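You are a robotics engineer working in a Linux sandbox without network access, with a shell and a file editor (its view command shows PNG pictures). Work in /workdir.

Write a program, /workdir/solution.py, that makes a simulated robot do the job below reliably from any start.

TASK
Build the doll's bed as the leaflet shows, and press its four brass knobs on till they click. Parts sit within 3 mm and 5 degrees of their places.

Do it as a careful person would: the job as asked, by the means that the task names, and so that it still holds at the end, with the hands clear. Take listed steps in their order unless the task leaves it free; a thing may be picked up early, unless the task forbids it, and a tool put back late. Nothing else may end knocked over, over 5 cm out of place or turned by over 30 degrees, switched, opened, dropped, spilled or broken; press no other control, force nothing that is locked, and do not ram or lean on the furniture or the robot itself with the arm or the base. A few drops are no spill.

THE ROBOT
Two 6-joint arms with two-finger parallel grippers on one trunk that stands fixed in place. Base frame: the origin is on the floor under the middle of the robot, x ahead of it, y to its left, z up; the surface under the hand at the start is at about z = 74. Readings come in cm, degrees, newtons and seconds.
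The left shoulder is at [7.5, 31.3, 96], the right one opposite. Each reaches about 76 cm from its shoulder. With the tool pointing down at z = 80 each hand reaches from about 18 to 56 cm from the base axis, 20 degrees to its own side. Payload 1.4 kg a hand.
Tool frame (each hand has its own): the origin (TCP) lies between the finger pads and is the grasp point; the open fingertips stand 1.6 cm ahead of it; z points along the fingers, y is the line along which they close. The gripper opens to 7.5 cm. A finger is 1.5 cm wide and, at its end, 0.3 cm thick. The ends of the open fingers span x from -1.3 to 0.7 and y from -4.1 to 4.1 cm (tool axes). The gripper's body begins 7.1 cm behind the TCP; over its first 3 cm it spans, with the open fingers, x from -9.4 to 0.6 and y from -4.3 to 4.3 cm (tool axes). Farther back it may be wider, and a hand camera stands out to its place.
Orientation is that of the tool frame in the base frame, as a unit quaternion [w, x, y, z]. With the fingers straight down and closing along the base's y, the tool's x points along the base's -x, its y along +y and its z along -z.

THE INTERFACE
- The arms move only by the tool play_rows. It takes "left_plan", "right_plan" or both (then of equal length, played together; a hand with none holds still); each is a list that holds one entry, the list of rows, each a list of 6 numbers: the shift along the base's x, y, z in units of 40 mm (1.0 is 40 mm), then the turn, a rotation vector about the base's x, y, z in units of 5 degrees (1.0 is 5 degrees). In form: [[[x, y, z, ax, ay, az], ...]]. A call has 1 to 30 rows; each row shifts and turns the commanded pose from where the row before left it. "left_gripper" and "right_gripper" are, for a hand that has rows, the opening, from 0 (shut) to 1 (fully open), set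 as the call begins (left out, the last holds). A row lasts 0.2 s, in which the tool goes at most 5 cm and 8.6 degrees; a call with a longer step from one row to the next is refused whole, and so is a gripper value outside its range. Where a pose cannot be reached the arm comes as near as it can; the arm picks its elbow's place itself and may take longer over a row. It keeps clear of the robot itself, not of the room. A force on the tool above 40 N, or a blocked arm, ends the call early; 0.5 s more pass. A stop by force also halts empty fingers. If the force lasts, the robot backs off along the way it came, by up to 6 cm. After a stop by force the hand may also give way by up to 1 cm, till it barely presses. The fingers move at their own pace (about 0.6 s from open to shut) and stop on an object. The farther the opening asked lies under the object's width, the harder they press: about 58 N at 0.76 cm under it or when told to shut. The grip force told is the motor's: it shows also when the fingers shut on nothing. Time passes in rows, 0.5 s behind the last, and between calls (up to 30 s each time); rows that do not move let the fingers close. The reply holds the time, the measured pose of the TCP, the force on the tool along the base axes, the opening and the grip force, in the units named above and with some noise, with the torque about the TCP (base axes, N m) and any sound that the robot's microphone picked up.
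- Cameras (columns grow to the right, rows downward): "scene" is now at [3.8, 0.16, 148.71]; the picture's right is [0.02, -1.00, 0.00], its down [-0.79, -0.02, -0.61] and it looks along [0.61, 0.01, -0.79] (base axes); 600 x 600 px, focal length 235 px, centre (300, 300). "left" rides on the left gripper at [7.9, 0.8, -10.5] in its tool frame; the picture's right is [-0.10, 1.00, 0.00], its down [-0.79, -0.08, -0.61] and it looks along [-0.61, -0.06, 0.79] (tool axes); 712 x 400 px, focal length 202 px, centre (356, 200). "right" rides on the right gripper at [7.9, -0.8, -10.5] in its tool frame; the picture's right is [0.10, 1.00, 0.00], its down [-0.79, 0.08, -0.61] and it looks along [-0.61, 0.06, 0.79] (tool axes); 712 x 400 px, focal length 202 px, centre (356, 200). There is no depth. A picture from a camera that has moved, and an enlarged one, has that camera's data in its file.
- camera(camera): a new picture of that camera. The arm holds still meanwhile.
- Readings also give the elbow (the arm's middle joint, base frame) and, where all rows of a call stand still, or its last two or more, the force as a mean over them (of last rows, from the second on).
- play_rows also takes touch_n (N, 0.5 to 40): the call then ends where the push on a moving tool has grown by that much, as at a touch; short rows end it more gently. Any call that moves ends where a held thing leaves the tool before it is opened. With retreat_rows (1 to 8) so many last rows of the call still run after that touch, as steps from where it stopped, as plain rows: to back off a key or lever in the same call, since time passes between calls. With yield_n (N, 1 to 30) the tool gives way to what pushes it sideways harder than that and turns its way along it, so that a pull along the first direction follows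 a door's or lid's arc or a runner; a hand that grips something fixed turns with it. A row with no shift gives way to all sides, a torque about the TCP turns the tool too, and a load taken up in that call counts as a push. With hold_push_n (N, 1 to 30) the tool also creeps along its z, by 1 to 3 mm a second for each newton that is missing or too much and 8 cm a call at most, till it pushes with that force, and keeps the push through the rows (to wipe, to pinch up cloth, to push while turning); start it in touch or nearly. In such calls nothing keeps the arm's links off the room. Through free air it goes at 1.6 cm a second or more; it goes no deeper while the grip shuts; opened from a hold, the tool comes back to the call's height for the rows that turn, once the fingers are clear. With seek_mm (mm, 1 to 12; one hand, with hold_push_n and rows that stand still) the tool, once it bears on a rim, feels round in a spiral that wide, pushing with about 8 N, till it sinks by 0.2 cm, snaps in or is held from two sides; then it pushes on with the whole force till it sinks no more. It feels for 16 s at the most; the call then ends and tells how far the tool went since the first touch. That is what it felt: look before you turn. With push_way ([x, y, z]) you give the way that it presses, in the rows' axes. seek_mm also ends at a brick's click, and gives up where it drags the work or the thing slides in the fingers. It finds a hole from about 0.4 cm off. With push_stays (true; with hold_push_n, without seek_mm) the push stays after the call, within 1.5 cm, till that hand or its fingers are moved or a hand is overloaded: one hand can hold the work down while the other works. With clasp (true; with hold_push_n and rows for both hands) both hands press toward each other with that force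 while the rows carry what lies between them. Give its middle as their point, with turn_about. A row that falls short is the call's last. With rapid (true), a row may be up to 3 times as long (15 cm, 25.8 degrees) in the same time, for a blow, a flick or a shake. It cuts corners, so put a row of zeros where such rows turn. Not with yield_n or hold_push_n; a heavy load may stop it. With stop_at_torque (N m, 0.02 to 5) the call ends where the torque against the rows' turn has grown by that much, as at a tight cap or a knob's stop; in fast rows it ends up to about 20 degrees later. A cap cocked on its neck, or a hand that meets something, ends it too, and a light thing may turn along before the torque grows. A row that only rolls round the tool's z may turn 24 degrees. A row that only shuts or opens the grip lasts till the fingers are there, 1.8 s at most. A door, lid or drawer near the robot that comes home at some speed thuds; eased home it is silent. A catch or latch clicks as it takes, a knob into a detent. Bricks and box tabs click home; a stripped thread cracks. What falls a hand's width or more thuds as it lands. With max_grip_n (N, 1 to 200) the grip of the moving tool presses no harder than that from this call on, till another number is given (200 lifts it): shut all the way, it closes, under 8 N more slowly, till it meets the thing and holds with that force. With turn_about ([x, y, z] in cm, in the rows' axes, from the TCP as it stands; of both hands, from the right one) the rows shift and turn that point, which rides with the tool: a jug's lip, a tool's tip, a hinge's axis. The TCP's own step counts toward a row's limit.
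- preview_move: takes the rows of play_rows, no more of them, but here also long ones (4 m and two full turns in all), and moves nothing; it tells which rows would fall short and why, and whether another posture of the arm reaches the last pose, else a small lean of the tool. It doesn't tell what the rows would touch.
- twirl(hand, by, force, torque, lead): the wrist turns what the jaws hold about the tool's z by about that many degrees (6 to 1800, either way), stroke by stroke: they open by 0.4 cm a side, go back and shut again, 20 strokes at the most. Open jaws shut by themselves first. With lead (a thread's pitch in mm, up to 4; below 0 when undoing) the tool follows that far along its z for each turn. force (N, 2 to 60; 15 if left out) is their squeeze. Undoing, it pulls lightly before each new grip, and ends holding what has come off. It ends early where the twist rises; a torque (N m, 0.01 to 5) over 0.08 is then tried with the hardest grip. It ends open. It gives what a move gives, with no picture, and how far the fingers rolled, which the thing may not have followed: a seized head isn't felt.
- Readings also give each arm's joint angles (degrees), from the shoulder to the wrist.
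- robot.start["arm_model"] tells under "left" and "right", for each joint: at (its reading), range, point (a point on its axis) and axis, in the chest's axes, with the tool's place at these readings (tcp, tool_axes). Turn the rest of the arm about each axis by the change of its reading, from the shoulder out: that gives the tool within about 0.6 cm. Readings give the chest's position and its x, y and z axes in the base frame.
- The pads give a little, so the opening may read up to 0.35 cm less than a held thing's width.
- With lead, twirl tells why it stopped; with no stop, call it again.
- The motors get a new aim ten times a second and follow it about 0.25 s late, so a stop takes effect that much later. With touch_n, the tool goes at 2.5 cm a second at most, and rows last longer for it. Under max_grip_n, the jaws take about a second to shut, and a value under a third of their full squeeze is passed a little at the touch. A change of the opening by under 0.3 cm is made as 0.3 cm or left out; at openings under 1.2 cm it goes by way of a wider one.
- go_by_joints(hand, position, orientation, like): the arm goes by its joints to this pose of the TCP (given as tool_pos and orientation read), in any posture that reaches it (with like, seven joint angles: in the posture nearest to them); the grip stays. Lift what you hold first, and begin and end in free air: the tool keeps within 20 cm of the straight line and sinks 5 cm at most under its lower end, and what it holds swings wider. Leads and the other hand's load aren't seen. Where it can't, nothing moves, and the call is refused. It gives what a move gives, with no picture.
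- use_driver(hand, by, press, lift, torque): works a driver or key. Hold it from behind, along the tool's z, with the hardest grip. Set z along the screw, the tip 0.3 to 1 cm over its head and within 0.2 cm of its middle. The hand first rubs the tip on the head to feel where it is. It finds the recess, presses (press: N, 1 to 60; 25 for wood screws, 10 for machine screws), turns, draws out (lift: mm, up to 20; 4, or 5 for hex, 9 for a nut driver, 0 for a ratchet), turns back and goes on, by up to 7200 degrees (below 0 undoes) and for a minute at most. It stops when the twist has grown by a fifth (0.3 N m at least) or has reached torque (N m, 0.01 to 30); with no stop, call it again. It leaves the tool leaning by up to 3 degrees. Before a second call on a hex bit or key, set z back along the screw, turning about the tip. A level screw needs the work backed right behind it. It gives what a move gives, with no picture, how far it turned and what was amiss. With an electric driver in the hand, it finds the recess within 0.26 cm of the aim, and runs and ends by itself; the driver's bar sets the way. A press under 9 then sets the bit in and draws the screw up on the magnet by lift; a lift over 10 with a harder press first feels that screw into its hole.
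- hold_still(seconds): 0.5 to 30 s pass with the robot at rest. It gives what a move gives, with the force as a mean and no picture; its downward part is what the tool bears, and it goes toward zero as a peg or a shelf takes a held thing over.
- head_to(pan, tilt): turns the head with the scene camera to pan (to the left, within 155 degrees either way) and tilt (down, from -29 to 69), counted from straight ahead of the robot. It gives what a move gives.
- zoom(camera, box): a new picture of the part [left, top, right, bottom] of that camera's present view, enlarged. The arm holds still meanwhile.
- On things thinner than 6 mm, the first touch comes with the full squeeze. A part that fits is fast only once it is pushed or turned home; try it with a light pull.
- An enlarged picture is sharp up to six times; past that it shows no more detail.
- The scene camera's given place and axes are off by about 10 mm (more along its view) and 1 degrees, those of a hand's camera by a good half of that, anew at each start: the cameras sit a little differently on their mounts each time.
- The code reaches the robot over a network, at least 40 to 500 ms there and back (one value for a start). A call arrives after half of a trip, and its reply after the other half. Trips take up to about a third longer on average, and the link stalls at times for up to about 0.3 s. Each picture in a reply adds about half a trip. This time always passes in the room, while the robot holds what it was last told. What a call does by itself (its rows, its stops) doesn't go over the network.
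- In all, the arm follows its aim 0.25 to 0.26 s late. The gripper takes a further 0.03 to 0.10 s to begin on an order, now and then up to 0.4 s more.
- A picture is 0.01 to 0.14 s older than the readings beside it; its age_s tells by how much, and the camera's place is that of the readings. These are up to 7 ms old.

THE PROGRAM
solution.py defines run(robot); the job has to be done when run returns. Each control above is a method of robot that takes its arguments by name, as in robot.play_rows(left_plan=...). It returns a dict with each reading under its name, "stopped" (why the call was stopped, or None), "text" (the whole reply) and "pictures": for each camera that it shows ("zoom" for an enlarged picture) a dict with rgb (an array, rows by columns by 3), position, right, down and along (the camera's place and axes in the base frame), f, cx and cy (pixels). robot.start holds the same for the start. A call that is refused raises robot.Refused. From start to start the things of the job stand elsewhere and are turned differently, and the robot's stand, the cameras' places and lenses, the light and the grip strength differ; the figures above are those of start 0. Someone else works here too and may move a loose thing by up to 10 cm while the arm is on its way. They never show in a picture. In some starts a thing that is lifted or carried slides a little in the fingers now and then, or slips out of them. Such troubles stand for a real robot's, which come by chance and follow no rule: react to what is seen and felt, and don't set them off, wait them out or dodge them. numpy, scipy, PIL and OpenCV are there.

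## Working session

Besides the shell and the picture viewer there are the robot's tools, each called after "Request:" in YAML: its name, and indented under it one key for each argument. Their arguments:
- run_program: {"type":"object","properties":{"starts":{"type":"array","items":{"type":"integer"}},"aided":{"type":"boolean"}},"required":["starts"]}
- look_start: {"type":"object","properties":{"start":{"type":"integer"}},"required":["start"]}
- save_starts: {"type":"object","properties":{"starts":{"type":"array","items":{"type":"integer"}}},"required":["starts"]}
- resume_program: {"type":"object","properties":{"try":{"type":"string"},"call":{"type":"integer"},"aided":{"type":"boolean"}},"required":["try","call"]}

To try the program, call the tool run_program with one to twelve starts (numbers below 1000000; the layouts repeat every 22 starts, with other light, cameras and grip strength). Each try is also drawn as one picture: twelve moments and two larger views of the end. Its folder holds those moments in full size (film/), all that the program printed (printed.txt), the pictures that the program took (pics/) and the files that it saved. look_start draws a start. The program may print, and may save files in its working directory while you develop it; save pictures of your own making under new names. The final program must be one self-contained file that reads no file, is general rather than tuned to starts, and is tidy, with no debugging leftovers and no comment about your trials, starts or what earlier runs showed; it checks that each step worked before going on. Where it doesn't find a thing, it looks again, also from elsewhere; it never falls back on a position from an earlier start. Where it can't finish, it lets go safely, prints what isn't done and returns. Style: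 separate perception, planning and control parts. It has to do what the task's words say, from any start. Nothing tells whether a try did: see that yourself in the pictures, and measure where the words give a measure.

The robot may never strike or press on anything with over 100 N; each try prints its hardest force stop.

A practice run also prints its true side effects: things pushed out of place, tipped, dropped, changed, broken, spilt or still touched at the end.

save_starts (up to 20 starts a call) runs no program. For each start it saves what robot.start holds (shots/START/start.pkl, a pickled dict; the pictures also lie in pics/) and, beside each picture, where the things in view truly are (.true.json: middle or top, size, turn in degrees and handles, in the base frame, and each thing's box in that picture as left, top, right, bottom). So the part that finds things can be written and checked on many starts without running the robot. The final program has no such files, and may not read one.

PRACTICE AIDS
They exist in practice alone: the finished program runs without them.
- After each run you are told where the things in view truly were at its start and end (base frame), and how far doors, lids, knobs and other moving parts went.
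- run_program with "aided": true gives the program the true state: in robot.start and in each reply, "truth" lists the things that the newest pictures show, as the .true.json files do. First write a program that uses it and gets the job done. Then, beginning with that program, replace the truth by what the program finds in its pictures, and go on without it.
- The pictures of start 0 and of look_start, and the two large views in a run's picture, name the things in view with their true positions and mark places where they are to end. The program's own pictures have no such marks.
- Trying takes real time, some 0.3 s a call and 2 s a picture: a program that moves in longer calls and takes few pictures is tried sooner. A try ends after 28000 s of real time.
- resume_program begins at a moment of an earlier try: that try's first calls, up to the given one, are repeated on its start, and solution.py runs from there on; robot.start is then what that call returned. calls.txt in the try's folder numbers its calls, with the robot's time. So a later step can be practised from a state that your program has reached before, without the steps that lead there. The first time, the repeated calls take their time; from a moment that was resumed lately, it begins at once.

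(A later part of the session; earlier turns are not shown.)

```bash
cd /workdir; cat src/j_job.py; cat src/f_grasps.py
```

```text
# ======================================================================================
# The job
# ======================================================================================

class Job:
    SETBACKS, TRIES, PRESSES = 7, 24, 3
    SKEW = 0.22
    CLOSER_SKEW = {"short panel": 0.1, None: 0.15}  # while the short end can still be lifted, and at the end

    def __init__(self, robot):
        link = Link(robot)
        self.world = World(link, [Drive(link, side) for side in ("left", "right")])
        self.planner = Planner(self.world)
        self.hands = {arm: Hand(self.world, self.planner, arm) for arm in self.world.arms}
        self.cleared, self.presses, self.squarings = (collections.Counter() for _ in range(3))
        self.clicked = set()

    @property
    def stage(self):
        return sum(slot.part is not None for slot in self.planner.slots)

    def rest(self, but=None):
        for arm, hand in self.hands.items():
            if arm is not but:
                hand.rest()

    def hand(self, arm):
        """One arm's hand, with the other arm out of its way."""
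        self.rest(but=arm)
        return self.hands[arm]

    def prepare(self):
        """Finds the board and the parts, and how the arms and their cameras truly stand."""
        world = self.world
        for arm in world.arms:
            arm.drive.anchor(arm.q - (0, 8, 0, 0, 0, 0))
            arm.drive.travel([rest_joints(arm)], FULL_OPENING)
        if not world.first_survey():
            raise Setback("the board isn't in sight")
        for arm in world.arms:
            side = np.sign(arm.linkage.base[1])
            for k, (x, y, z, yaw) in enumerate(((40, side * 10, 102, -side * 30),
                                                (42, np.clip(world.board.pose.p[1], -8, 8) + side * 28, 97, 0))):
                self.hand(arm).travel(arm.calibration.solve(np.array([x, y, z]), leaning(10, yaw)))
                picture = world.link.picture(arm.side)
                if k == 0:
                    arm.fit_camera([world.start_pictures[arm.side], picture])
                view = View(picture, arm.camera)
                world.fit([view])
                world.find_missing(view)
        self.planner.choose_site()
        world.bed.local = self.planner.slots[0].pose.toward(self.planner.slots[1].pose, 0.5)

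    def search(self, kind):
        """Looks for a missing part with each hand from above."""
        world = self.world
        for arm, y, x in itertools.product(world.arms, (30, 8, 52), (40, 28)):
            q = arm.calibration.solve(np.array([x, y * np.sign(arm.linkage.base[1]), 103]), leaning(5))
            if world.missing(kind) and arm.linkage.room(q) > 3 and self.planner.route(arm, q, arm.opening):
                self.hand(arm).travel(q)
                world.find_missing(world.look(arm), every_way=True)

    def put_away(self, hand):
        """Puts what a hand holds on the felt, or a panel back in its holder."""
        part = hand.load
        if part is not None and part.family == "panel":
            slot = holder_slot(part.kind, hand.origin)
            hand.bring(slot.pose, slot.hover)
            if not hand.seat(slot):
                raise Setback(f"the {part.kind} doesn't go back in its holder")
        elif part is not None:
            hand.set_down(self.planner.put_aside(part, hand.arm, hand.origin))

    def take_stock(self):
        """After a setback: empties the hands, draws them back and checks where everything is."""
        for arm, hand in self.hands.items():
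            if hand.load is not None:
                self.put_away(self.hand(arm))
        self.rest()
        self.world.survey()

    def check(self, part, slot, arm):
        """Looks whether a part that was let go sits in its slot; if it seems not to, again from the side."""
        expected = part.pose
        if not self.world.confirm(part, slot, arm):
            seen = part.pose
            self.hands[arm].face(slot)
            part.place(expected)
            if not self.world.confirm(part, slot, arm):
                part.place(seen)
                raise Setback(f"the {slot.name} isn't in its place")

    def move(self, carry, slot):
        """Takes a part to a free place, or to its slot while the other hand's camera watches."""
        hand = self.hand(carry.arm)
        if not hand.take(carry):
            return
        if carry.settled is not None:
            hand.set_down(carry)
            return
        for attempt in range(3):
            hand.bring(carry.release, slot.hover)
            for arm, other in self.hands.items():
                if other is not hand and attempt == 0 and slot.kind != "tall end" and other.face(slot):
                    self.world.look(arm)
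            if hand.seat(slot):
                self.check(carry.part, slot, carry.arm)
                return
        raise Setback(f"the {slot.name} doesn't go in")

    def make_room(self, parts):
        """Moves one of these parts out of the bed's way; returns whether it did."""
        for part in parts:
            slot = self.planner.last_slot(part.kind)
            carry = self.cleared[part] < 2 and self.planner.next_carry([part], slot, for_long=True)
            if carry:
                self.cleared[part] += 1
                self.move(carry, slot)
                return True
        return False

    def fill(self, slot):
        """Makes one move toward filling a slot; until the frame stands, parts in its way go first."""
        planner, loose = self.planner, self.world.loose
        blocking = list(filter(planner.in_the_way, loose())) if slot in planner.slots[:4] else []
        urgent = [part for part in blocking if part.kind == slot.kind]
        carry = planner.next_carry(urgent, slot) or planner.next_carry(loose(slot.kind), slot)
        if self.make_room([part for part in blocking if not (carry and part is carry.part)]):
            return
        if carry is None:
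            for part in loose(slot.kind):
                if part.corners()[:, 2].min() < self.world.BOARD_LEVEL + 1:
                    self.world.forget(part)
            self.search(slot.kind)
            raise Setback(f"no {slot.kind} was within reach")
        self.move(carry, slot)

    def square(self, slot):
        """Brings the short end back in line with the tall one."""
        panel = [other for other in self.planner.slots if other.kind == "short panel" and other.part]
        held = (panel + [slot])[0]
        carry = self.planner.handle(held.part)
        self.squarings[self.stage] += 1
        if carry is None:
            raise Setback(f"the {held.name} can't be reached")
        try:
            self.hand(carry.arm).square(carry, slot)
        finally:
            if held.part is not None and held.part.parent is None:
                self.check(carry.part, held, carry.arm)

    def press(self, slot):
        carry, clicks = self.planner.handle(slot.part), self.world.link.clicks
        self.presses[slot] += 1
        if carry is None:
            raise Setback(f"the {slot.name} can't be reached from above")
        try:
            self.hand(carry.arm).press(carry)
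        finally:
            if self.world.link.clicks > clicks:
                self.clicked.add(slot)
        self.world.study(carry.arm, slot.part.corners())

    def next_step(self):
        """The first thing that the bed still needs, as a method and a slot; or None."""
        slots = self.planner.slots
        empty = [slot for slot in slots if slot.part is None]
        for slot in slots:
            if slot.kind == "knob" and slot.part and slot not in self.clicked and self.presses[slot] < self.PRESSES:
                return self.press, slot
        closer = self.CLOSER_SKEW.get(empty[0].kind if empty else None, self.SKEW)
        if slots[0].part and slots[1].part and abs(skew(slots[1])) > (
                closer if self.squarings[self.stage] < 2 else self.SKEW):
            return self.square, slots[1]
        return (self.fill, empty[0]) if empty else None

    def build(self):
        """Builds the bed in the leaflet's order, till it is done or a step has failed too often."""
        self.prepare()
        setbacks, tries, unsure = collections.Counter(), collections.Counter(), False
        while unsure or self.next_step():
            stage = self.stage
            tries[stage] += 1
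            if setbacks[stage] > self.SETBACKS or tries[stage] > self.TRIES:
                return
            try:
                if unsure:
                    self.take_stock()
                else:
                    step, slot = self.next_step()
                    step(slot)
                unsure = False
            except Setback as setback:
                print(f"Setback: {setback}.")
                setbacks[stage] += 1
                unsure = True

    def undone(self):
        """What the bed still lacks, in words."""
        slots = self.planner.slots
        if not slots:
            return ["nothing is built"]
        lacks = [f"the {slot.name} isn't in" for slot in slots if slot.part is None]
        lacks += [f"the {slot.name} hasn't clicked" for slot in slots
                  if slot.kind == "knob" and slot.part and slot not in self.clicked]
        askew = slots[0].part and slots[1].part and abs(skew(slots[1])) > 0.3
        return lacks + ["the bed is askew"] * bool(askew)

    def withdraw(self):
        """Leaves the hands empty and clear of the bed, as far as that can be done."""
        for hand in self.hands.values():
            try:
                self.put_away(hand)
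                hand.rest()
            except Setback as setback:
                print(f"Setback: {setback}.")


def run(robot):
    job = Job(robot)
    try:
        job.build()
    except Setback as setback:
        print(f"Setback: {setback}.")
    job.withdraw()
    lacks = job.undone()
    print("Not done: " + "; ".join(lacks) + "." if lacks else "The bed is built and all four knobs have clicked.")


# ======================================================================================
# Planning: grasps, and the places of the parts in the bed
# ======================================================================================

class Grasp:
    """The tool's pose in a part's frame, and the part's width between the fingers.

    In a rough grasp the tool comes to another pose, `approach`, and the part turns as it is gripped.
    """

    def __init__(self, local, width, cost, approach=None, span=None):
        self.local, self.width, self.cost, self.rough = local, width, cost, approach is not None
        self.approach, self.span = approach or local, span or width


def leaning(lean, yaw=0):
    """Tool axes that point down; a lean above zero lowers the camera's side."""
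    return rot(EZ, yaw) @ rot(EY, 180 - lean)


def pinch(point, R, pad=(-0.3, 0, 0.5)):
    """The tool pose that brings a spot between the pads to a point."""
    return Pose(point - R @ pad, R)


def bar_grasps(section, alongs, leans, foot, reach, yaws=(0,)):
    """Grasps from above on a bar along x; the fingers end `foot` over its underside."""
    y0, y1, z0 = section
    for along, lean, yaw in itertools.product(alongs, leans, yaws):
        tool = pinch(np.array([along, (y0 + y1) / 2, 0]), leaning(lean, yaw), (-0.2, 0, 0.9))
        z, front, back = FINGER_CUTS[:3, :3].T
        lowest = tool(np.c_[np.r_[front, back], np.zeros(6), np.r_[z, z]])[:, 2].min()
        yield Grasp(tool.shifted(EZ * (z0 + foot - lowest)), y1 - y0, (lean / 45) ** 2 + (along / reach) ** 2)


def knob_grasps(pad, cost):
    """Grasps across a knob's ball from all round, `pad` ahead of the tool's origin."""
    return [Grasp(pinch(np.zeros(3), leaning(lean), (-0.1, 0, pad)), 2.2, cost + 0.3 * (lean / 90) ** 2)
            for lean in range(-180, 180, 15)]


def grasps_of(kind, roll=0, foot=None):
    """The grasps on a part; for slats and rails, those from the side that lies on top."""
    solid, leans = SOLIDS[kind], (-30, -15, 0, 15, 30, 42)
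    if kind in ("slat", "rail"):
        lying = Pose(R=rot(EX, roll))
        corners = lying(solid.corners)
        section = corners[:, 1].min(), corners[:, 1].max(), corners[:, 2].min()
        alongs = (0, -2, 2, -3.6, 3.6) if kind == "slat" else (0, -2.4, 2.4, -5, 5, -7.2, 7.2)
        foot = foot or (0.8 if np.ptp(corners[:, 2]) > 1.8 else 0.35)
        upright = bar_grasps(section, alongs, leans, foot, solid.high[0] / 2, (0, 180) if roll % 180 else (0,))
        return [Grasp(lying.inv @ grasp.local, grasp.width, grasp.cost) for grasp in upright]
    if kind == "knob":
        return knob_grasps(1.0, 0)
    if family(kind) == "panel":
        shoulder, top, _ = PANELS[kind]
        return [Grasp(pinch(np.array([x, 0, shoulder + (top - shoulder) * np.sqrt(1 - (x / ARCH_HALF) ** 2) - 1.0]),
                            leaning(lean)), 0.6, (lean / 60) ** 2 + (x / 6) ** 2)
                for x in (0, -2, 2, -4, 4) for lean in (-45, -30, -15, 0, 15, 30, 42, 52, 62, 72, 82)]
    post = np.array([-8.5, 0, POST_TOP[kind.split()[0]] - 1.4])
    return [*bar_grasps((-0.6, 0.6, BAR_BOTTOM), (0, 2.5), leans, 1.4, 6),
            *(Grasp(pinch(post, leaning(lean, yaw)), 2.2, 1 + (lean / 45) ** 2)
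              for yaw in (0, 90, 180, 270) for lean in (-60, -45, -30, -15, 0, 15, 30, 45, 60))]


def rough_grasps(kind, roll):
    """Grasps askew or shallow, for parts that lie too far off or too close to something for a square one."""
    grasps = []
    if kind == "knob":
        grasps += knob_grasps(1.3, 2)
        for twist, half, lean, pad in itertools.product(range(30, 151, 30), (0, 180), (-15, 0, 15, 30), (1.05, 1.3)):
            tool = pinch(KNOB_BULK / 2, leaning(90) @ rot(EZ, twist + half) @ rot(EY, -lean), (-0.1, 0, pad))
            grasps.append(Grasp(tool, 2.8, 3 + (lean / 45) ** 2 + 8 * (pad - 1.05), tool, 3.2))
    elif kind in ("slat", "rail"):
        grasps += [Grasp(grasp.local, grasp.width, 2 + 3 * grasp.cost)
                   for grasp in grasps_of(kind, roll, BOARD_THICK + 0.25)]
        up = rot(EX, roll)[2]
        for grasp, (twist, slant) in itertools.product(grasps_of(kind, roll), (
                (0, 10), (0, -10), (0, 20), (0, -20), (20, 0), (-20, 0), (35, 0), (-35, 0), (35, 10), (-35, 10),
                (35, -10), (-35, -10))):
            tool = grasp.local.turned(rot(up, twist) @ rot(EX, slant), grasp.local((-0.2, 0, 0.9)))
            span = grasp.width + abs(twist) / 14
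            grasps.append(Grasp(grasp.local, grasp.width, grasp.cost + 1 + abs(twist) / 12 + abs(slant) / 6,
                                tool.shifted(up * abs(slant) * span * 0.006), span))
    return grasps


def pressing_grasps():
    """Deep grasps on an upright knob; at a slight lean the push goes through the wrist."""
    return [Grasp(pinch(np.zeros(3), leaning(lean), (-0.3, 0, 0.5)), 2.2, ((lean - 10) / 12) ** 2)
            for lean in (0, 5, 10, 15, 20, 27, 35)]


def symmetries(kind):
    """Turns under which a part looks the same, each with a cost; the tall end best keeps its facing."""
    return [(Pose(R=rot(EZ, yaw)), 4.0 * (kind == "tall end" and yaw > 0))
            for yaw in range(0, 360, 15 if kind == "knob" else 180)]


def nearest_twin(kind, pose, to):
    """The pose among a part's symmetric ones that is turned least from another."""
    if kind == "knob":
        return Pose(pose.p, swing(to.R[:, 2], pose.R[:, 2]) @ to.R)
    return min((pose @ turn for turn, _ in symmetries(kind)), key=lambda twin: twin.gap_to(to)[1])


def spanning(a, b):
    """The level pose midway between two points, with x from the first to the second."""
    return flat_pose(*(a + b) / 2, np.degrees(np.arctan2(b[1] - a[1], b[0] - a[0])))


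# Heights over its seat at which a part could first touch the bed, and at which it enters its joint.
TOP = {"tall end": 0.0, "short end": 0.0, "rail": 3.0, "slat": 1.2, "knob": PEG_HEIGHT,
       "tall panel": POST_TOP["tall"] - PANEL_Z, "short panel": POST_TOP["short"] - PANEL_Z}
ENTRY = {**TOP, "rail": NOTCH_FLOOR - RAIL_Z, "slat": 0.6}
HOVER = {kind: height + 2.2 for kind, height in TOP.items()}

# How far the corners of a part that counts as seated may be off, along its axes.
SEATED = {"tall end": (1.0, 1.0, 0.3), "short end": (0.8, 0.3, 0.3), "rail": (0.3, 0.35, 0.35),
          "slat": (0.3, 0.3, 0.35), "knob": (0.4, 0.4, 0.55), **dict.fromkeys(PANELS, (0.4, 0.45, 0.4))}


def key_points(*rows):
    """Rows of a point and its tolerances along the same axes; a point off the middle has a twin."""
    rows = np.array([(*point, *tolerance) for point, tolerance in rows], float)
    return np.vstack([rows, (rows * (-1, -1, 1, 1, 1, 1))[rows[:, :2].any(1)]])


# What counts in lining up: the points that meet the joint, and one above them for the tilt.
FINGER_KEYS = key_points(((0, 1.5, 0.8), (0.2, 0.16, 0.18)), ((0, 0, -8), (0.6, 0.4, 9)))
JOINT_KEYS = {"tall end": key_points(((RAIL_X, 0, 0), (0.3, 0.08, 0.12)), ((0, 0, 7), (9, 0.2, 9))),
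              "short end": key_points(((RAIL_X, 0, 0), (0.07, 0.06, 0.12)), ((0, 0, 7), (9, 0.15, 9))),
              "rail": key_points(((END_SPACING / 2, 0, 0), (0.04, 0.11, 0.17)), ((0, 0, 3), (9, 0.15, 9))),
              "slat": key_points(((5.1, 0, 0), (0.11, 0.1, 0.2)), ((0, 0, 3), (9, 0.17, 9))),
              "knob": key_points(((0, 0, -KNOB_MIDDLE), (0.05, 0.05, 0.17)), ((0, 0, 3), (0.25, 0.25, 9))),
              **{kind: key_points(((7.8, 0, 0), (0.1, 0.04, 0.18)), ((0, 0, 10), (9, 0.3, 9))) for kind in PANELS}}


def joint_points(kind, pose):
    """The points at which a part at this pose meets its joint."""
    keys = JOINT_KEYS[kind]
    return pose(keys[keys[:, 5] < 1, :3])


def best_guess(misses):
    """The offset at which a tight joint most likely takes a part, given those at which it didn't."""
    offsets = np.arange(-25, 26) / 100
    passing = ramp(np.abs(offsets[:, None] - np.r_[offsets, misses]), 0.11, 0.04)
    belief = np.exp(-np.abs(offsets) / 0.12) * np.prod(1 - 0.8 * passing[:, len(offsets):], 1)
    return offsets[np.argmax(belief @ passing[:, :len(offsets)])]


class Slot:
    """One place in the bed: a point of the part that carries it, or the span between those of two."""

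    STAGGER = 0.9

    def __init__(self, name, kind, supports, offset):
        self.name, self.kind, self.supports, self.offset = name, kind, supports, offset
        self.part = None
        self.top, self.entry, self.hover = TOP[kind], ENTRY[kind], HOVER[kind]
        self.misses = collections.defaultdict(list)

    @property
    def actual(self):
        return self.pose if self.part is None else self.part.pose

    @property
    def bearings(self):
        return [support.actual @ self.offset for support in self.supports] or [self.offset]

    @property
    def pose(self):
        bearings = self.bearings
        return bearings[0] if len(bearings) == 1 else spanning(*(bearing.p for bearing in bearings))

    @property
    def gates(self):
        """The poses on its way down at which the part enters a joint.

        A rail slopes, so that it meets one thing at a time: the notch of the short end and of the
        tall one, and then the bar of each. The short end follows it to the right spacing.
        """
        pose = self.pose
        if self.kind != "rail":
            return [pose.shifted(EZ * self.entry)]
        spare, half = (Pose.gap_to(*self.bearings)[0] - END_SPACING) / 2, self.STAGGER / 2
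        slope = rot(EY, -np.degrees(self.STAGGER / END_SPACING))
        return [pose @ Pose((along, 0, height), slope) for along, height in (
            (-spare, self.top + half), (-spare, self.top - half),
            (best_guess(self.misses[2]) - spare, self.entry + half),
            (best_guess(self.misses[3]) + spare, self.entry - half))]

    def note_miss(self, gate, pose):
        """Remembers how far along it a part stood when it didn't pass a gate."""
        self.misses[gate].append(self.gates[gate].inv(pose.p)[0] + best_guess(self.misses[gate]))

    def keys(self, gate):
        """What counts in lining up for a gate; a notch leaves a rail free along its length."""
        return JOINT_KEYS[self.kind] * (1, 1, 1, 4 if self.kind == "rail" and gate < 2 else 1, 1, 1)

    def holds(self, pose):
        """Whether a part at this pose sits in the slot."""
        seat, corners = nearest_twin(self.kind, self.pose, pose), SOLIDS[self.kind].box()
        return bool(np.all(np.abs((pose(corners) - seat(corners)) @ seat.R) < SEATED[self.kind]))


def skew(slot):
    """How far the part in a slot stands to one side of it."""
    return slot.pose.inv(slot.part.pose.p)[0]


def level_with_slot(part):
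    """Where a part of the bed that was shifted comes down again."""
    return flat_pose(*part.pose.p[:2], part.slot.pose.p[2], part.pose.yaw)


def holder_slot(kind, pose):
    """The place in the holder from which a panel was taken."""
    slot = Slot("holder", kind, [], flat_pose(*pose.p, pose.yaw))
    slot.top = slot.entry = SOLIDS["holder"].high[2] - HOLDER_FLOOR
    slot.hover = slot.top + 2.2
    return slot


def bed_slots(site):
    """The slots in the leaflet's order, for a bed about a site whose y points to the tall end."""
    tall = Slot("tall end", "tall end", [], site @ Pose(EY * END_SPACING / 2))
    short = Slot("short end", "short end", [tall], Pose(-EY * END_SPACING))
    ends = {"tall": tall, "short": short}
    rails = [Slot(f"{side} rail", "rail", [short, tall], Pose((x, 0, RAIL_Z)))
             for side, x in (("far", RAIL_X), ("near", -RAIL_X))]
    slats = [Slot(f"slat {k + 3}", "slat", rails[::-1], Pose((k * SLAT_PITCH, 0, SLAT_Z - RAIL_Z)))
             for k in (2, -2, 1, -1, 0)]
    panels = [Slot(f"{name} panel", f"{name} panel", [end], Pose(EZ * PANEL_Z)) for name, end in ends.items()]
    knobs = [Slot(f"{side} knob of the {name} end", "knob", [end], Pose((x, 0, POST_TOP[name] + KNOB_MIDDLE)))
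             for side, x in (("far", PEG_X), ("near", -PEG_X)) for name, end in ends.items()]
    return [tall, short] + rails + slats + panels + knobs
```

```bash
cd /workdir; cat src/g_plan.py
```

```text
# ======================================================================================
# Planning: reach, clearance, routes and the order of moves
# ======================================================================================

class Carry:
    """One pick and put: the tool's pose at the pick, and the part's pose when let go."""

    def __init__(self, part, arm, grasp, pick, release, cost):
        self.part, self.arm, self.grasp, self.pick, self.release = part, arm, grasp, pick, release
        self.cost, self.settled = cost, None


def cheapest(carries):
    return min((carry for carry in carries if carry), key=lambda carry: carry.cost, default=None)


def gap_between(part, bodies):
    balls = part.solid.balls
    return (box_gaps(part.pose(balls[:, :3]), bodies) - balls[:, 3]).min()


def stacked(poses):
    return np.array([pose.p for pose in poses]), np.array([pose.R for pose in poses])


def chained(a, b):
    """Each pose of one stack chained with each of another."""
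    return (a[0][..., None, :] + np.einsum("...ij,nj->...ni", a[1], b[0]), a[1][..., None, :, :] @ b[1])


class Planner:
    LIFT, LOW_LIFT, FALL = 5.0, 2.8, 0.2
    PLAY = 0.55
    LOW_MARGIN, HIGH_MARGIN = np.array([4, 4, 15, 4, 4, 4]), np.array([4, 4, 9, 4, 4, 4])
    TRANSIT_GAP = 2.2
    BEAM = screen((-6, 6, -10, 10, 0, 70))  # along the scene camera's line of sight

    def __init__(self, world):
        self.world = world
        behind = BOARD_HALF[0] + 2
        keep_out = screen((behind, 70, -25, 25, -1, 8), (behind + 2, 70, -25, 25, -1, 27),
                          (behind + 2, 70, -80, 80, -1, 4), (-60, 70, -100, -70, -1, 100))
        self.fixtures = [Frame(Pose(), world.board, keep_out),
                         Frame(Pose(), None, screen(*(np.transpose(b).ravel() for b in TRUNK_BOXES)))]
        self.slots = []

    def obstacles(self, *without):
        return [thing for thing in self.world.things if thing not in without] + self.fixtures

    def last_slot(self, kind):
        return [slot for slot in self.slots if slot.kind == kind][-1]

    def ghosts(self, slots):
        """The parts that the bed still lacks, as bodies in their places."""
        return [Frame(slot.pose, None, SOLIDS[slot.kind]) for slot in slots if slot.part is None]

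    def _gaps(self, centres, radii, obstacles, floor):
        """Least distance of each set of balls from the obstacles and from what they stand on."""
        flat = centres.reshape(-1, 3)
        low, high = flat.min(0), flat.max(0)
        near = [body for body in obstacles if norm(np.clip(middle := body.pose(body.solid.centre), low, high) - middle)
                < body.solid.radius + 10]
        gaps = box_gaps(centres, near)
        if floor:
            table = centres[..., 2] - self.world.board.pose.p[2] + BOARD_THICK
            gaps = np.minimum(gaps, np.minimum(table, box_gaps(centres, [self.world.board])) + 0.15)
        return (gaps - radii).min(-1)

    def clearance(self, arm, q, opening, obstacles, load=None, floor=True):
        """Least gap of the arm at these readings; its bulkier parts count as larger than they are."""
        places, axes = arm.calibration.chain(q)
        hand = gripper_balls(opening)
        hand[:, 3] += 0.5 * (hand[:, 2] < -4.5)
        if load is not None:
            hand = np.vstack([hand, np.c_[load.local(load.solid.balls[:, :3]), load.solid.balls[:, 3]]])
        sets = [(places[-1], axes[-1], hand)] + [(places[k], axes[k], balls + (0, 0, 0, 1))
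                                                 for k, balls in LINK_BALLS.items()]
        centres = np.concatenate([p[..., None, :] + balls[:, :3] @ np.swapaxes(R, -1, -2) for p, R, balls in sets], -2)
        return self._gaps(centres, np.concatenate([balls[:, 3] for *_, balls in sets]), obstacles, floor)

    def _strain(self, arm, q):
        room = np.minimum(q - arm.linkage.low - self.LOW_MARGIN, arm.linkage.high - self.HIGH_MARGIN - q)
        room = np.nan_to_num(room, nan=-1).min(-1)
        return np.where(room > 0, ramp(room, 14, 0), np.inf)

    def rate(self, arm, p, R, opening, width, rise, obstacles=None):
        """Cost of coming down by `rise` to each tool pose and closing there; without obstacles, an estimate."""
        cost = np.full(p.shape[:-1], np.inf)
        corners = box(-0.5, 0.6, -opening / 2, opening / 2, TIP_Z, TIP_Z)[::2]
        corners = np.vstack([corners, box(-9.8, 0.6, -4.9, 4.9, -5.4, -5.4)[::2], (12, 0, -10.5)])
        lowest = p[..., 2] + (R[..., 2, :] @ corners.T).min(-1)
        pick = (lowest > floor_at(self.world.board, p[..., 0], p[..., 1]) - 0.9 * (obstacles is not None)) & (R[..., 2, 2] < 0.3)
        p, R = p[pick], R[pick]
        qs = [arm.calibration.solve(p + EZ * rise * share, R) for share in (0, 1)]
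        own = np.maximum(*(self._strain(arm, q) for q in qs))
        own += ramp(np.linalg.norm(p - arm.linkage.base, axis=1), 40, 70)
        within = np.isfinite(own)
        if obstacles is not None and within.any():
            low, high = (q[within] for q in qs)
            gap = self.clearance(arm, np.array([low, (2 * low + high) / 3, high]), opening, obstacles).min(0)
            gap = np.minimum(gap, self.clearance(arm, low, width, []))
            own[within] += np.where(gap > 0.2, 2 * ramp(gap, 0.55, 0.2), np.inf)
        cost[pick] = own
        return cost

    def options(self, arm, kind, grasps, poses, rise, obstacles=None, picking=False):
        """For each pose of a part and each grasp: the least cost, and the symmetry that gives it."""
        turns, extra = zip(*symmetries(kind))
        p, R = chained(chained(stacked(poses), stacked(turns)),
                       stacked([grasp.approach if picking else grasp.local for grasp in grasps]))
        jaws = [((grasp.span if picking else grasp.width) + 2 * self.PLAY, grasp.width) for grasp in grasps]
        cost = np.zeros(p.shape[:-1])
        for jaw in set(jaws):
            same = np.all(np.equal(jaws, jaw), 1)
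            cost[..., same] = self.rate(arm, p[:, :, same], R[:, :, same], *jaw, rise, obstacles)
        cost += np.array(extra)[:, None]
        return cost.min(1), cost.argmin(1)

    def picks(self, part, arm, grasps, obstacles, rise=LIFT):
        """The grasps that can take a part as it lies, each with its cost and tool pose, best first."""
        if not grasps:
            return []
        cost, turn = self.options(arm, part.kind, grasps, [part.pose], rise, obstacles, picking=True)
        turns = symmetries(part.kind)
        return sorted(((c + grasp.cost, grasp, part.pose @ turns[k][0] @ grasp.approach)
                       for c, k, grasp in zip(cost[0], turn[0], grasps) if np.isfinite(c)), key=first)

    def _carry(self, part, arm, picks, pose, rise, obstacles):
        if not picks:
            return None
        put, turn = self.options(arm, part.kind, [grasp for _, grasp, _ in picks], [pose], rise, obstacles)
        k = np.argmin(total := put[0] + [cost for cost, _, _ in picks])
        release = pose @ symmetries(part.kind)[turn[0, k]][0]
        return Carry(part, arm, *picks[k][1:], release, total[k]) if np.isfinite(total[k]) else None

    @staticmethod
    def _grasps(part, rough):
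        return (rough_grasps if rough else grasps_of)(part.kind, nearest_roll(part.kind, part.pose))

    def direct(self, part, slot, rough=False, ghosts=(), exact=True):
        """The cheapest way of taking a part to its slot in one grip, or None."""
        if rough and part.kind == "knob":
            return None
        grasps = self._grasps(part, rough)
        at_pick, at_put = (self.obstacles(*w) + list(ghosts) if exact else None for w in ((), (part,)))
        return cheapest(self._carry(part, arm, self.picks(part, arm, grasps, at_pick), slot.pose,
                                    HOVER[part.kind], at_put) for arm in self.world.arms)

    def handle(self, part, ghosts=()):
        """The best grasp on a part of the bed, to press it or to shift it; or None."""
        grasps = pressing_grasps() if part.kind == "knob" else grasps_of(part.kind)
        return cheapest(Carry(part, arm, grasp, tool, part.pose, cost) for arm in self.world.arms for cost, grasp, tool
                        in self.picks(part, arm, grasps, self.obstacles() + list(ghosts), self.LOW_LIFT)[:1])

    def room_before(self, kind):
        """What the bed takes up on the felt by the time that parts of a kind have their turn."""
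        if family(kind) == "end" or kind == "rail" and self.slots[1].part is None:
            return self.ghosts(self.slots[:{"tall end": 0, "short end": 1, "rail": 2}[kind]])
        middle = self.slots[0].pose.toward(self.slots[1].pose, 0.5)
        return [Frame(middle, None, screen((-9.6, 9.6, -16.1, 16.1, 0, 7.5)))] + self.ghosts(self.slots[:2])

    def _spots(self, part, obstacles, count=300):
        """Free places on the felt, each as the pose of letting go, the pose after, and a cost."""
        random, board, solid = np.random.default_rng(0), self.world.board.pose, part.solid
        roll = nearest_roll(part.kind, part.pose)
        if part.kind == "knob":
            rolls, count = [(90, 90)], count // 2
        elif part.family == "end" or roll == 0:
            rolls = [(0, 0)]
        else:
            rolls = [(roll - 53 * np.sign(roll), roll - 90 * np.sign(roll)), (roll, roll)]
        tries = count * (60 if part.kind == "rail" else 15)
        shares = random.random((tries, 2)) ** (1.6, 1)
        middles = board(np.c_[2 - BOARD_HALF + shares * (2 * BOARD_HALF - (9, 4)), np.zeros(tries)])
        yaws = random.uniform(0, 360, tries)
        lying = resting(part.kind, rot(EX, rolls[0][1]), 0, 0, 0)
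        spread = lying(solid.balls[:, :3]) @ np.swapaxes(spin(2, yaws), 1, 2)
        borne = middles[:, None] + spread * (0.7 if part.kind in ("slat", "rail") else 1)
        inside = np.all(np.abs(board.inv(borne)[..., :2]) < BOARD_HALF - 2, (1, 2))
        gaps = np.zeros(tries)
        gaps[inside] = np.min([box_gaps((middles[:, None] + spread)[inside] + EZ * rise, obstacles) - solid.balls[:, 3]
                               for rise in (0, self.LIFT)], (0, 2))
        spots = []
        for k in np.flatnonzero(gaps > (3.5 if len(rolls) > 1 else 1.8))[:count]:
            angles = rolls[k % len(rolls)]
            release, after = (resting(part.kind, rot(EZ, yaws[k]) @ rot(EX, angle), *middles[k]) for angle in angles)
            spots.append((release.shifted(EZ * self.FALL * (1 + (angles[0] != angles[1]))), after,
                          1.5 * ramp(gaps[k], 6, 1.8)))
        return spots

    def park(self, part, slot, rough=False, for_long=False):
        """A carry to a free place from which the part goes best to its slot, or None."""
        arms, kind = self.world.arms, part.kind
        picks = [self.picks(part, arm, self._grasps(part, rough), self.obstacles()) for arm in arms]
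        bed = self.room_before(kind) if for_long else []
        spots = self._spots(part, self.obstacles(part) + bed) if any(picks) and part.family != "panel" else []
        if not spots:
            return None
        release, settled, crowding = zip(*spots)
        earlier = self.ghosts(self.slots[:self.slots.index(slot)])
        fixed = self.obstacles(*self.world.loose(), self.world.holder) + earlier
        seated = Part(kind, slot.pose)
        puts = [self.picks(seated, arm, grasps_of(kind), fixed, HOVER[kind]) for arm in arms]

        def legs(ends, poses):
            cost = np.full((len(arms), len(poses)), np.inf)
            for k, (arm, own) in enumerate(zip(arms, ends)):
                if own:
                    before, grasps, _ = zip(*own[:14])
                    cost[k] = (self.options(arm, kind, grasps, poses, self.LIFT)[0] + before).min(1)
            return cost

        there, onward = legs(picks, release), legs(puts, settled)
        away = np.array([[norm((pose.p - arm.linkage.base)[:2]) for pose in settled] for arm in arms])
        detour = (12 + away.max(0) / 20 + 10 * ramp(away.min(0), 44, 62)
                  + [abs(nearest_roll(kind, pose)) / 15 * (kind != "knob") for pose in settled])
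        hopeful, safe = (there.min(0) + ahead + crowding for ahead in (np.minimum(onward.min(0), detour), detour))
        best = None
        for k in dict.fromkeys([*np.argsort(hopeful)[:40], *np.argsort(safe)[:20]]):
            if hopeful[k] >= (best.cost - 0.7 if best else np.inf):
                continue
            a, b = there[:, k].argmin(), onward[:, k].argmin()
            carry = self._carry(part, arms[a], picks[a][:30], release[k], self.LIFT, self.obstacles(part))
            after = Part(kind, settled[k])
            if carry and not (for_long and self.in_the_way(after)):
                again = self.picks(after, arms[b], [grasp for _, grasp, _ in puts[b]],
                                   self.obstacles(part) + earlier + [after])
                ahead = {grasp: cost - grasp.cost for cost, grasp, _ in puts[b]}
                carry.settled = settled[k]
                carry.cost += min([detour[k]] + [cost + ahead[grasp] for cost, grasp, _ in again]) + crowding[k]
                best = cheapest((best, carry))
        return best

    def put_aside(self, part, arm, origin):
        """A carry that takes a held part back to where it lay, or to a free place on the felt."""
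        grasp, obstacles = Grasp(part.local.inv, arm.opening, 0), self.obstacles(part)
        spots = [(origin.shifted(EZ * self.FALL), origin, 1.5 + 50 * (origin.p[2] > self.world.BOARD_LEVEL + 2.5))]
        spots += self._spots(part, obstacles + self.room_before(part.kind))
        cost, turn = self.options(arm, part.kind, [grasp], [spot[0] for spot in spots], self.LIFT, obstacles)
        k = np.argmin(cost[:, 0] + [spot[2] for spot in spots])
        carry = Carry(part, arm, grasp, None, spots[k][0] @ symmetries(part.kind)[turn[k, 0]][0], cost[k, 0])
        carry.settled = spots[k][1]
        return carry

    def next_carry(self, parts, slot, for_long=False):
        """The best next move toward filling a slot with one of these parts, or None."""
        best = None
        for parking, rough, extra in ((False, False, 0), (True, False, 2), (False, True, 2), (True, True, 5)):
            if best and best.cost < extra + 3 or for_long and not parking:
                continue
            carry = cheapest(self.park(part, slot, rough, for_long) if parking else self.direct(part, slot, rough)
                             for part in parts)
            if carry:
                carry.cost += 2 * parking
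            best = cheapest((best, carry))
        return best

    def in_the_way(self, part):
        """Whether a loose part lies in the bed's room, or so near that it couldn't be taken later."""
        room = self.room_before(part.kind)
        gap = gap_between(part, room)
        if part.family in ("panel", "holder") or gap > 12:
            return False
        if gap < (4 if part.family == "end" else 1.2):
            return True
        turn = self.slots.index(self.last_slot(part.kind)) - (part.kind == "rail" and self.slots[1].part is None)
        before = [Frame(slot.actual, None, SOLIDS[slot.kind]) for slot in self.slots[:turn]]
        now, then = (min([9] + [pick[0] for arm in self.world.arms for pick in
                                self.picks(part, arm, self._grasps(part, False), self.fixtures + bed)[:1]])
                     for bed in ([], before))
        return then > now + 3 or then == 9

    def choose_site(self):
        """Lays the bed along the board's near edge, where it takes the fewest moves to build."""
        board, ranked = self.world.board.pose, []
        for y in np.arange(-26, 26.1, 1.5):
            self.slots = bed_slots(board @ Pose((10.4 - BOARD_HALF[0], y, 0)))
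            if max(abs(slot.pose.p[1]) for slot in self.slots[:2]) < 40:
                ranked.append((self._site_cost(), self.slots))
        ranked.sort(key=first)
        best = (np.inf, ranked[0][1])
        for cost, self.slots in ranked:
            if cost < best[0]:
                best = min(best, (cost + self._reach_cost(), self.slots), key=first)
        self.slots = best[1]

    def _site_cost(self):
        cost = 0.0
        for thing in self.world.things:
            weight = {"rail": 8, "end": 0, "panel": 100, "holder": 100}.get(thing.family, 4)
            if weight:
                gap = gap_between(thing, self.room_before(thing.kind))
                cost += weight * ramp(gap, 3.0 if weight == 100 else 6.0, 1.2)
            if thing.family in ("end", "rail", "slat"):
                carry = self.direct(thing, self.last_slot(thing.kind), exact=False)
                cost += min(carry.cost if carry else np.inf, 6)
        return cost

    def _reach_cost(self):
        """The cost of the steps that leave no choice: the far rail, the panels and the far knobs."""
        ends, rail = self.ghosts(self.slots[:2]), Part("rail", self.slots[2].pose)
        costs = [min([60] + [pick[0] for arm in self.world.arms for pick in
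                             self.picks(rail, arm, grasps_of("rail"), ends + self.fixtures, HOVER["rail"])[:1]])]
        things, self.world.parts = self.world.parts, self.world.loose("tall panel") + self.world.loose("short panel")
        for slot in self.slots[9:11]:
            for panel in self.world.loose(slot.kind):
                carry = self.direct(panel, slot, ghosts=ends)
                costs.append(carry.cost if carry else 60)
                self.world.parts = [part for part in self.world.parts if part is not panel]
        for slot in self.slots[11:13]:
            carry = self.handle(Part("knob", slot.pose), ends)
            costs.append(1.5 * carry.cost if carry else 60)
        self.world.parts = things
        return sum(costs)

    def vantage(self, arm, pose, opening, load=None):
        """Joint angles at or near a tool pose, with room for the errors that only a look takes away."""
        offsets = np.mgrid[-3:3.1:1.5, -3:3.1:1.5, 0:4.1:2].reshape(3, -1).T
        offsets = offsets[np.argsort(np.linalg.norm(offsets, axis=1))]
        q = arm.calibration.solve(pose.p + offsets * np.array([1, 0.5])[:, None, None], pose.R + 0 * offsets[..., None])
        within = np.all(arm.linkage.room(q) > 2, 0)
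        if not within.any():
            return q[0, 0]
        gaps, midway = self.clearance(arm, q[:, within], opening, self.obstacles(load), load)
        merit = np.minimum(gaps, self.TRANSIT_GAP + 0.3) - 0.15 * np.linalg.norm(offsets[within], axis=1)
        return q[0, within][np.argmax(merit - 5 * (midway < min(gaps[0], 1.0) - 0.1))]

    def _other_arm(self, arm):
        return [body for other in self.world.arms if other is not arm for body in other.bodies]

    def lookout(self, arm, slot):
        """Joint angles from which the idle arm's camera sees a joint from the side, or None."""
        focus = joint_points(slot.kind, slot.gates[0]) + EZ * 0.3
        middle, side = focus.mean(0), np.sign(arm.linkage.base[1])
        bearing, height, away, roll = (values.ravel() for values in np.meshgrid(
            side * np.arange(45, 151, 15), (15, 25, 35, 47), (30, 38, 48, 60), (-45, 0, 45)))
        R = spin(2, bearing + 180) @ spin(1, 90 + height) @ spin(2, roll)
        ways, R = -R[..., 2], R @ rot(EY, 18)
        eyes = middle + ways * away[:, None]
        q = arm.calibration.solve(eyes - R @ arm.camera.local.p, R)
        sight = unit(self.world.scene.pose.p - middle)
        merit = np.linalg.norm(cross(ways, sight), axis=1) * np.minimum(1, 42 / away) - 0.15 * self._strain(arm, q)
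        q, eyes, merit = (values[np.isfinite(merit)] for values in (q, eyes, merit))
        if not len(q):
            return None
        working = self._other_arm(arm)
        screens = working + [part for part in self.world.parts
                             if part.slot and part.slot not in slot.supports]
        points, eyes = np.tile(focus, (len(q), 1)), np.repeat(eyes, len(focus), 0)
        hidden = np.any([body.solid.hides(body.pose.inv(points), body.pose.inv(eyes), 0.4) for body in screens], 0)
        merit -= 0.6 * hidden.reshape(len(q), -1).mean(1) + 0.0008 * np.abs(q - arm.q).max(1)
        lowered = [Frame(body.pose.shifted(-EZ * HOVER[slot.kind]), None, body.solid) for body in working]
        beam = Frame(Pose(middle, swing(EZ, sight)), None, self.BEAM)
        rooms = [self.clearance(arm, q, arm.opening, bodies, floor=False)
                 for bodies in (self.obstacles(), working + lowered, [beam])]
        merit -= 0.2 * ramp(rooms[1], 9, 5) + 0.3 * ramp(rooms[2], 3, -2)
        clear = (rooms[0] > 3) & (rooms[1] > 5) & (rooms[2] > -2)
        return q[clear][np.argmax(merit[clear])] if clear.any() else None

    def route(self, arm, goal, opening, load=None):
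        """Joint waypoints from where the arm is to a goal, clear of everything; or None."""
        overhung = [body for body in self.fixtures[:1] if load is not None and gap_between(load, [body]) < 0.5]
        obstacles = [body for body in self.obstacles(load) if body not in overhung] + self._other_arm(arm)
        start = arm.q
        ends = self.clearance(arm, np.array([start, goal]), opening, obstacles, load)
        tools = [arm.calibration.pose(q) for q in (start, goal)]

        def raised(q, tool):
            upward = [arm.calibration.solve(tool.p + EZ * rise, tool.R) for rise in (4, 9, 15, 22)]
            upward = [[node] for node in upward if arm.linkage.room(node) > 3]
            tipped = [nodes + [(nodes or [q])[0] - (0, angle, 0, 0, 0, 0)]
                      for nodes in [[]] + upward[:2] for angle in (12, 24, 36)]
            outward = [[q + (angle * np.sign(arm.linkage.base[1]), 0, 0, 0, 0, 0)] for angle in (15, 30)]
            return [[q] + nodes for nodes in [[]] + upward + tipped + outward]

        def shortfall(a, b):
            key = a.tobytes() + b.tobytes()
            if key not in checked:
                qs = np.linspace(a, b, int(np.abs(b - a).max() / 2) + 2)
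                places = arm.calibration.chain(qs)[0][-1]
                needed = np.min([gap - 0.15 + 0.25 * np.maximum(np.linalg.norm(places - tool.p, axis=1) - 4, 0)
                                 for gap, tool in zip(ends, tools)], 0)
                checked[key] = np.max(np.minimum(needed, self.TRANSIT_GAP)
                                      - self.clearance(arm, qs, opening, obstacles, load))
            return checked[key]

        checked, paths = {}, []
        for a, b in itertools.product(raised(start, tools[0]), raised(goal, tools[1])):
            paths += [a + b[::-1], a + [rest_joints(arm)] + b[::-1]]
        paths.sort(key=lambda path: np.sum(np.linalg.norm(np.diff(path, axis=0) * (1, 1, 1, .6, .5, .3), axis=1) + 5))
        for allowed in (0.0, 0.7):
            for path in paths:
                legs = sorted(zip(path, path[1:]), key=lambda leg: np.abs(leg[1] - leg[0]).max())
                if all(shortfall(a, b) <= allowed for a, b in legs):
                    return path[1:]
        return None


def rest_joints(arm):
    """Drawn back and up, so that the scene camera sees the whole board."""
    return np.array([5 * np.sign(arm.linkage.base[1]), -35, 85, 75, 0, 0.0])
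```

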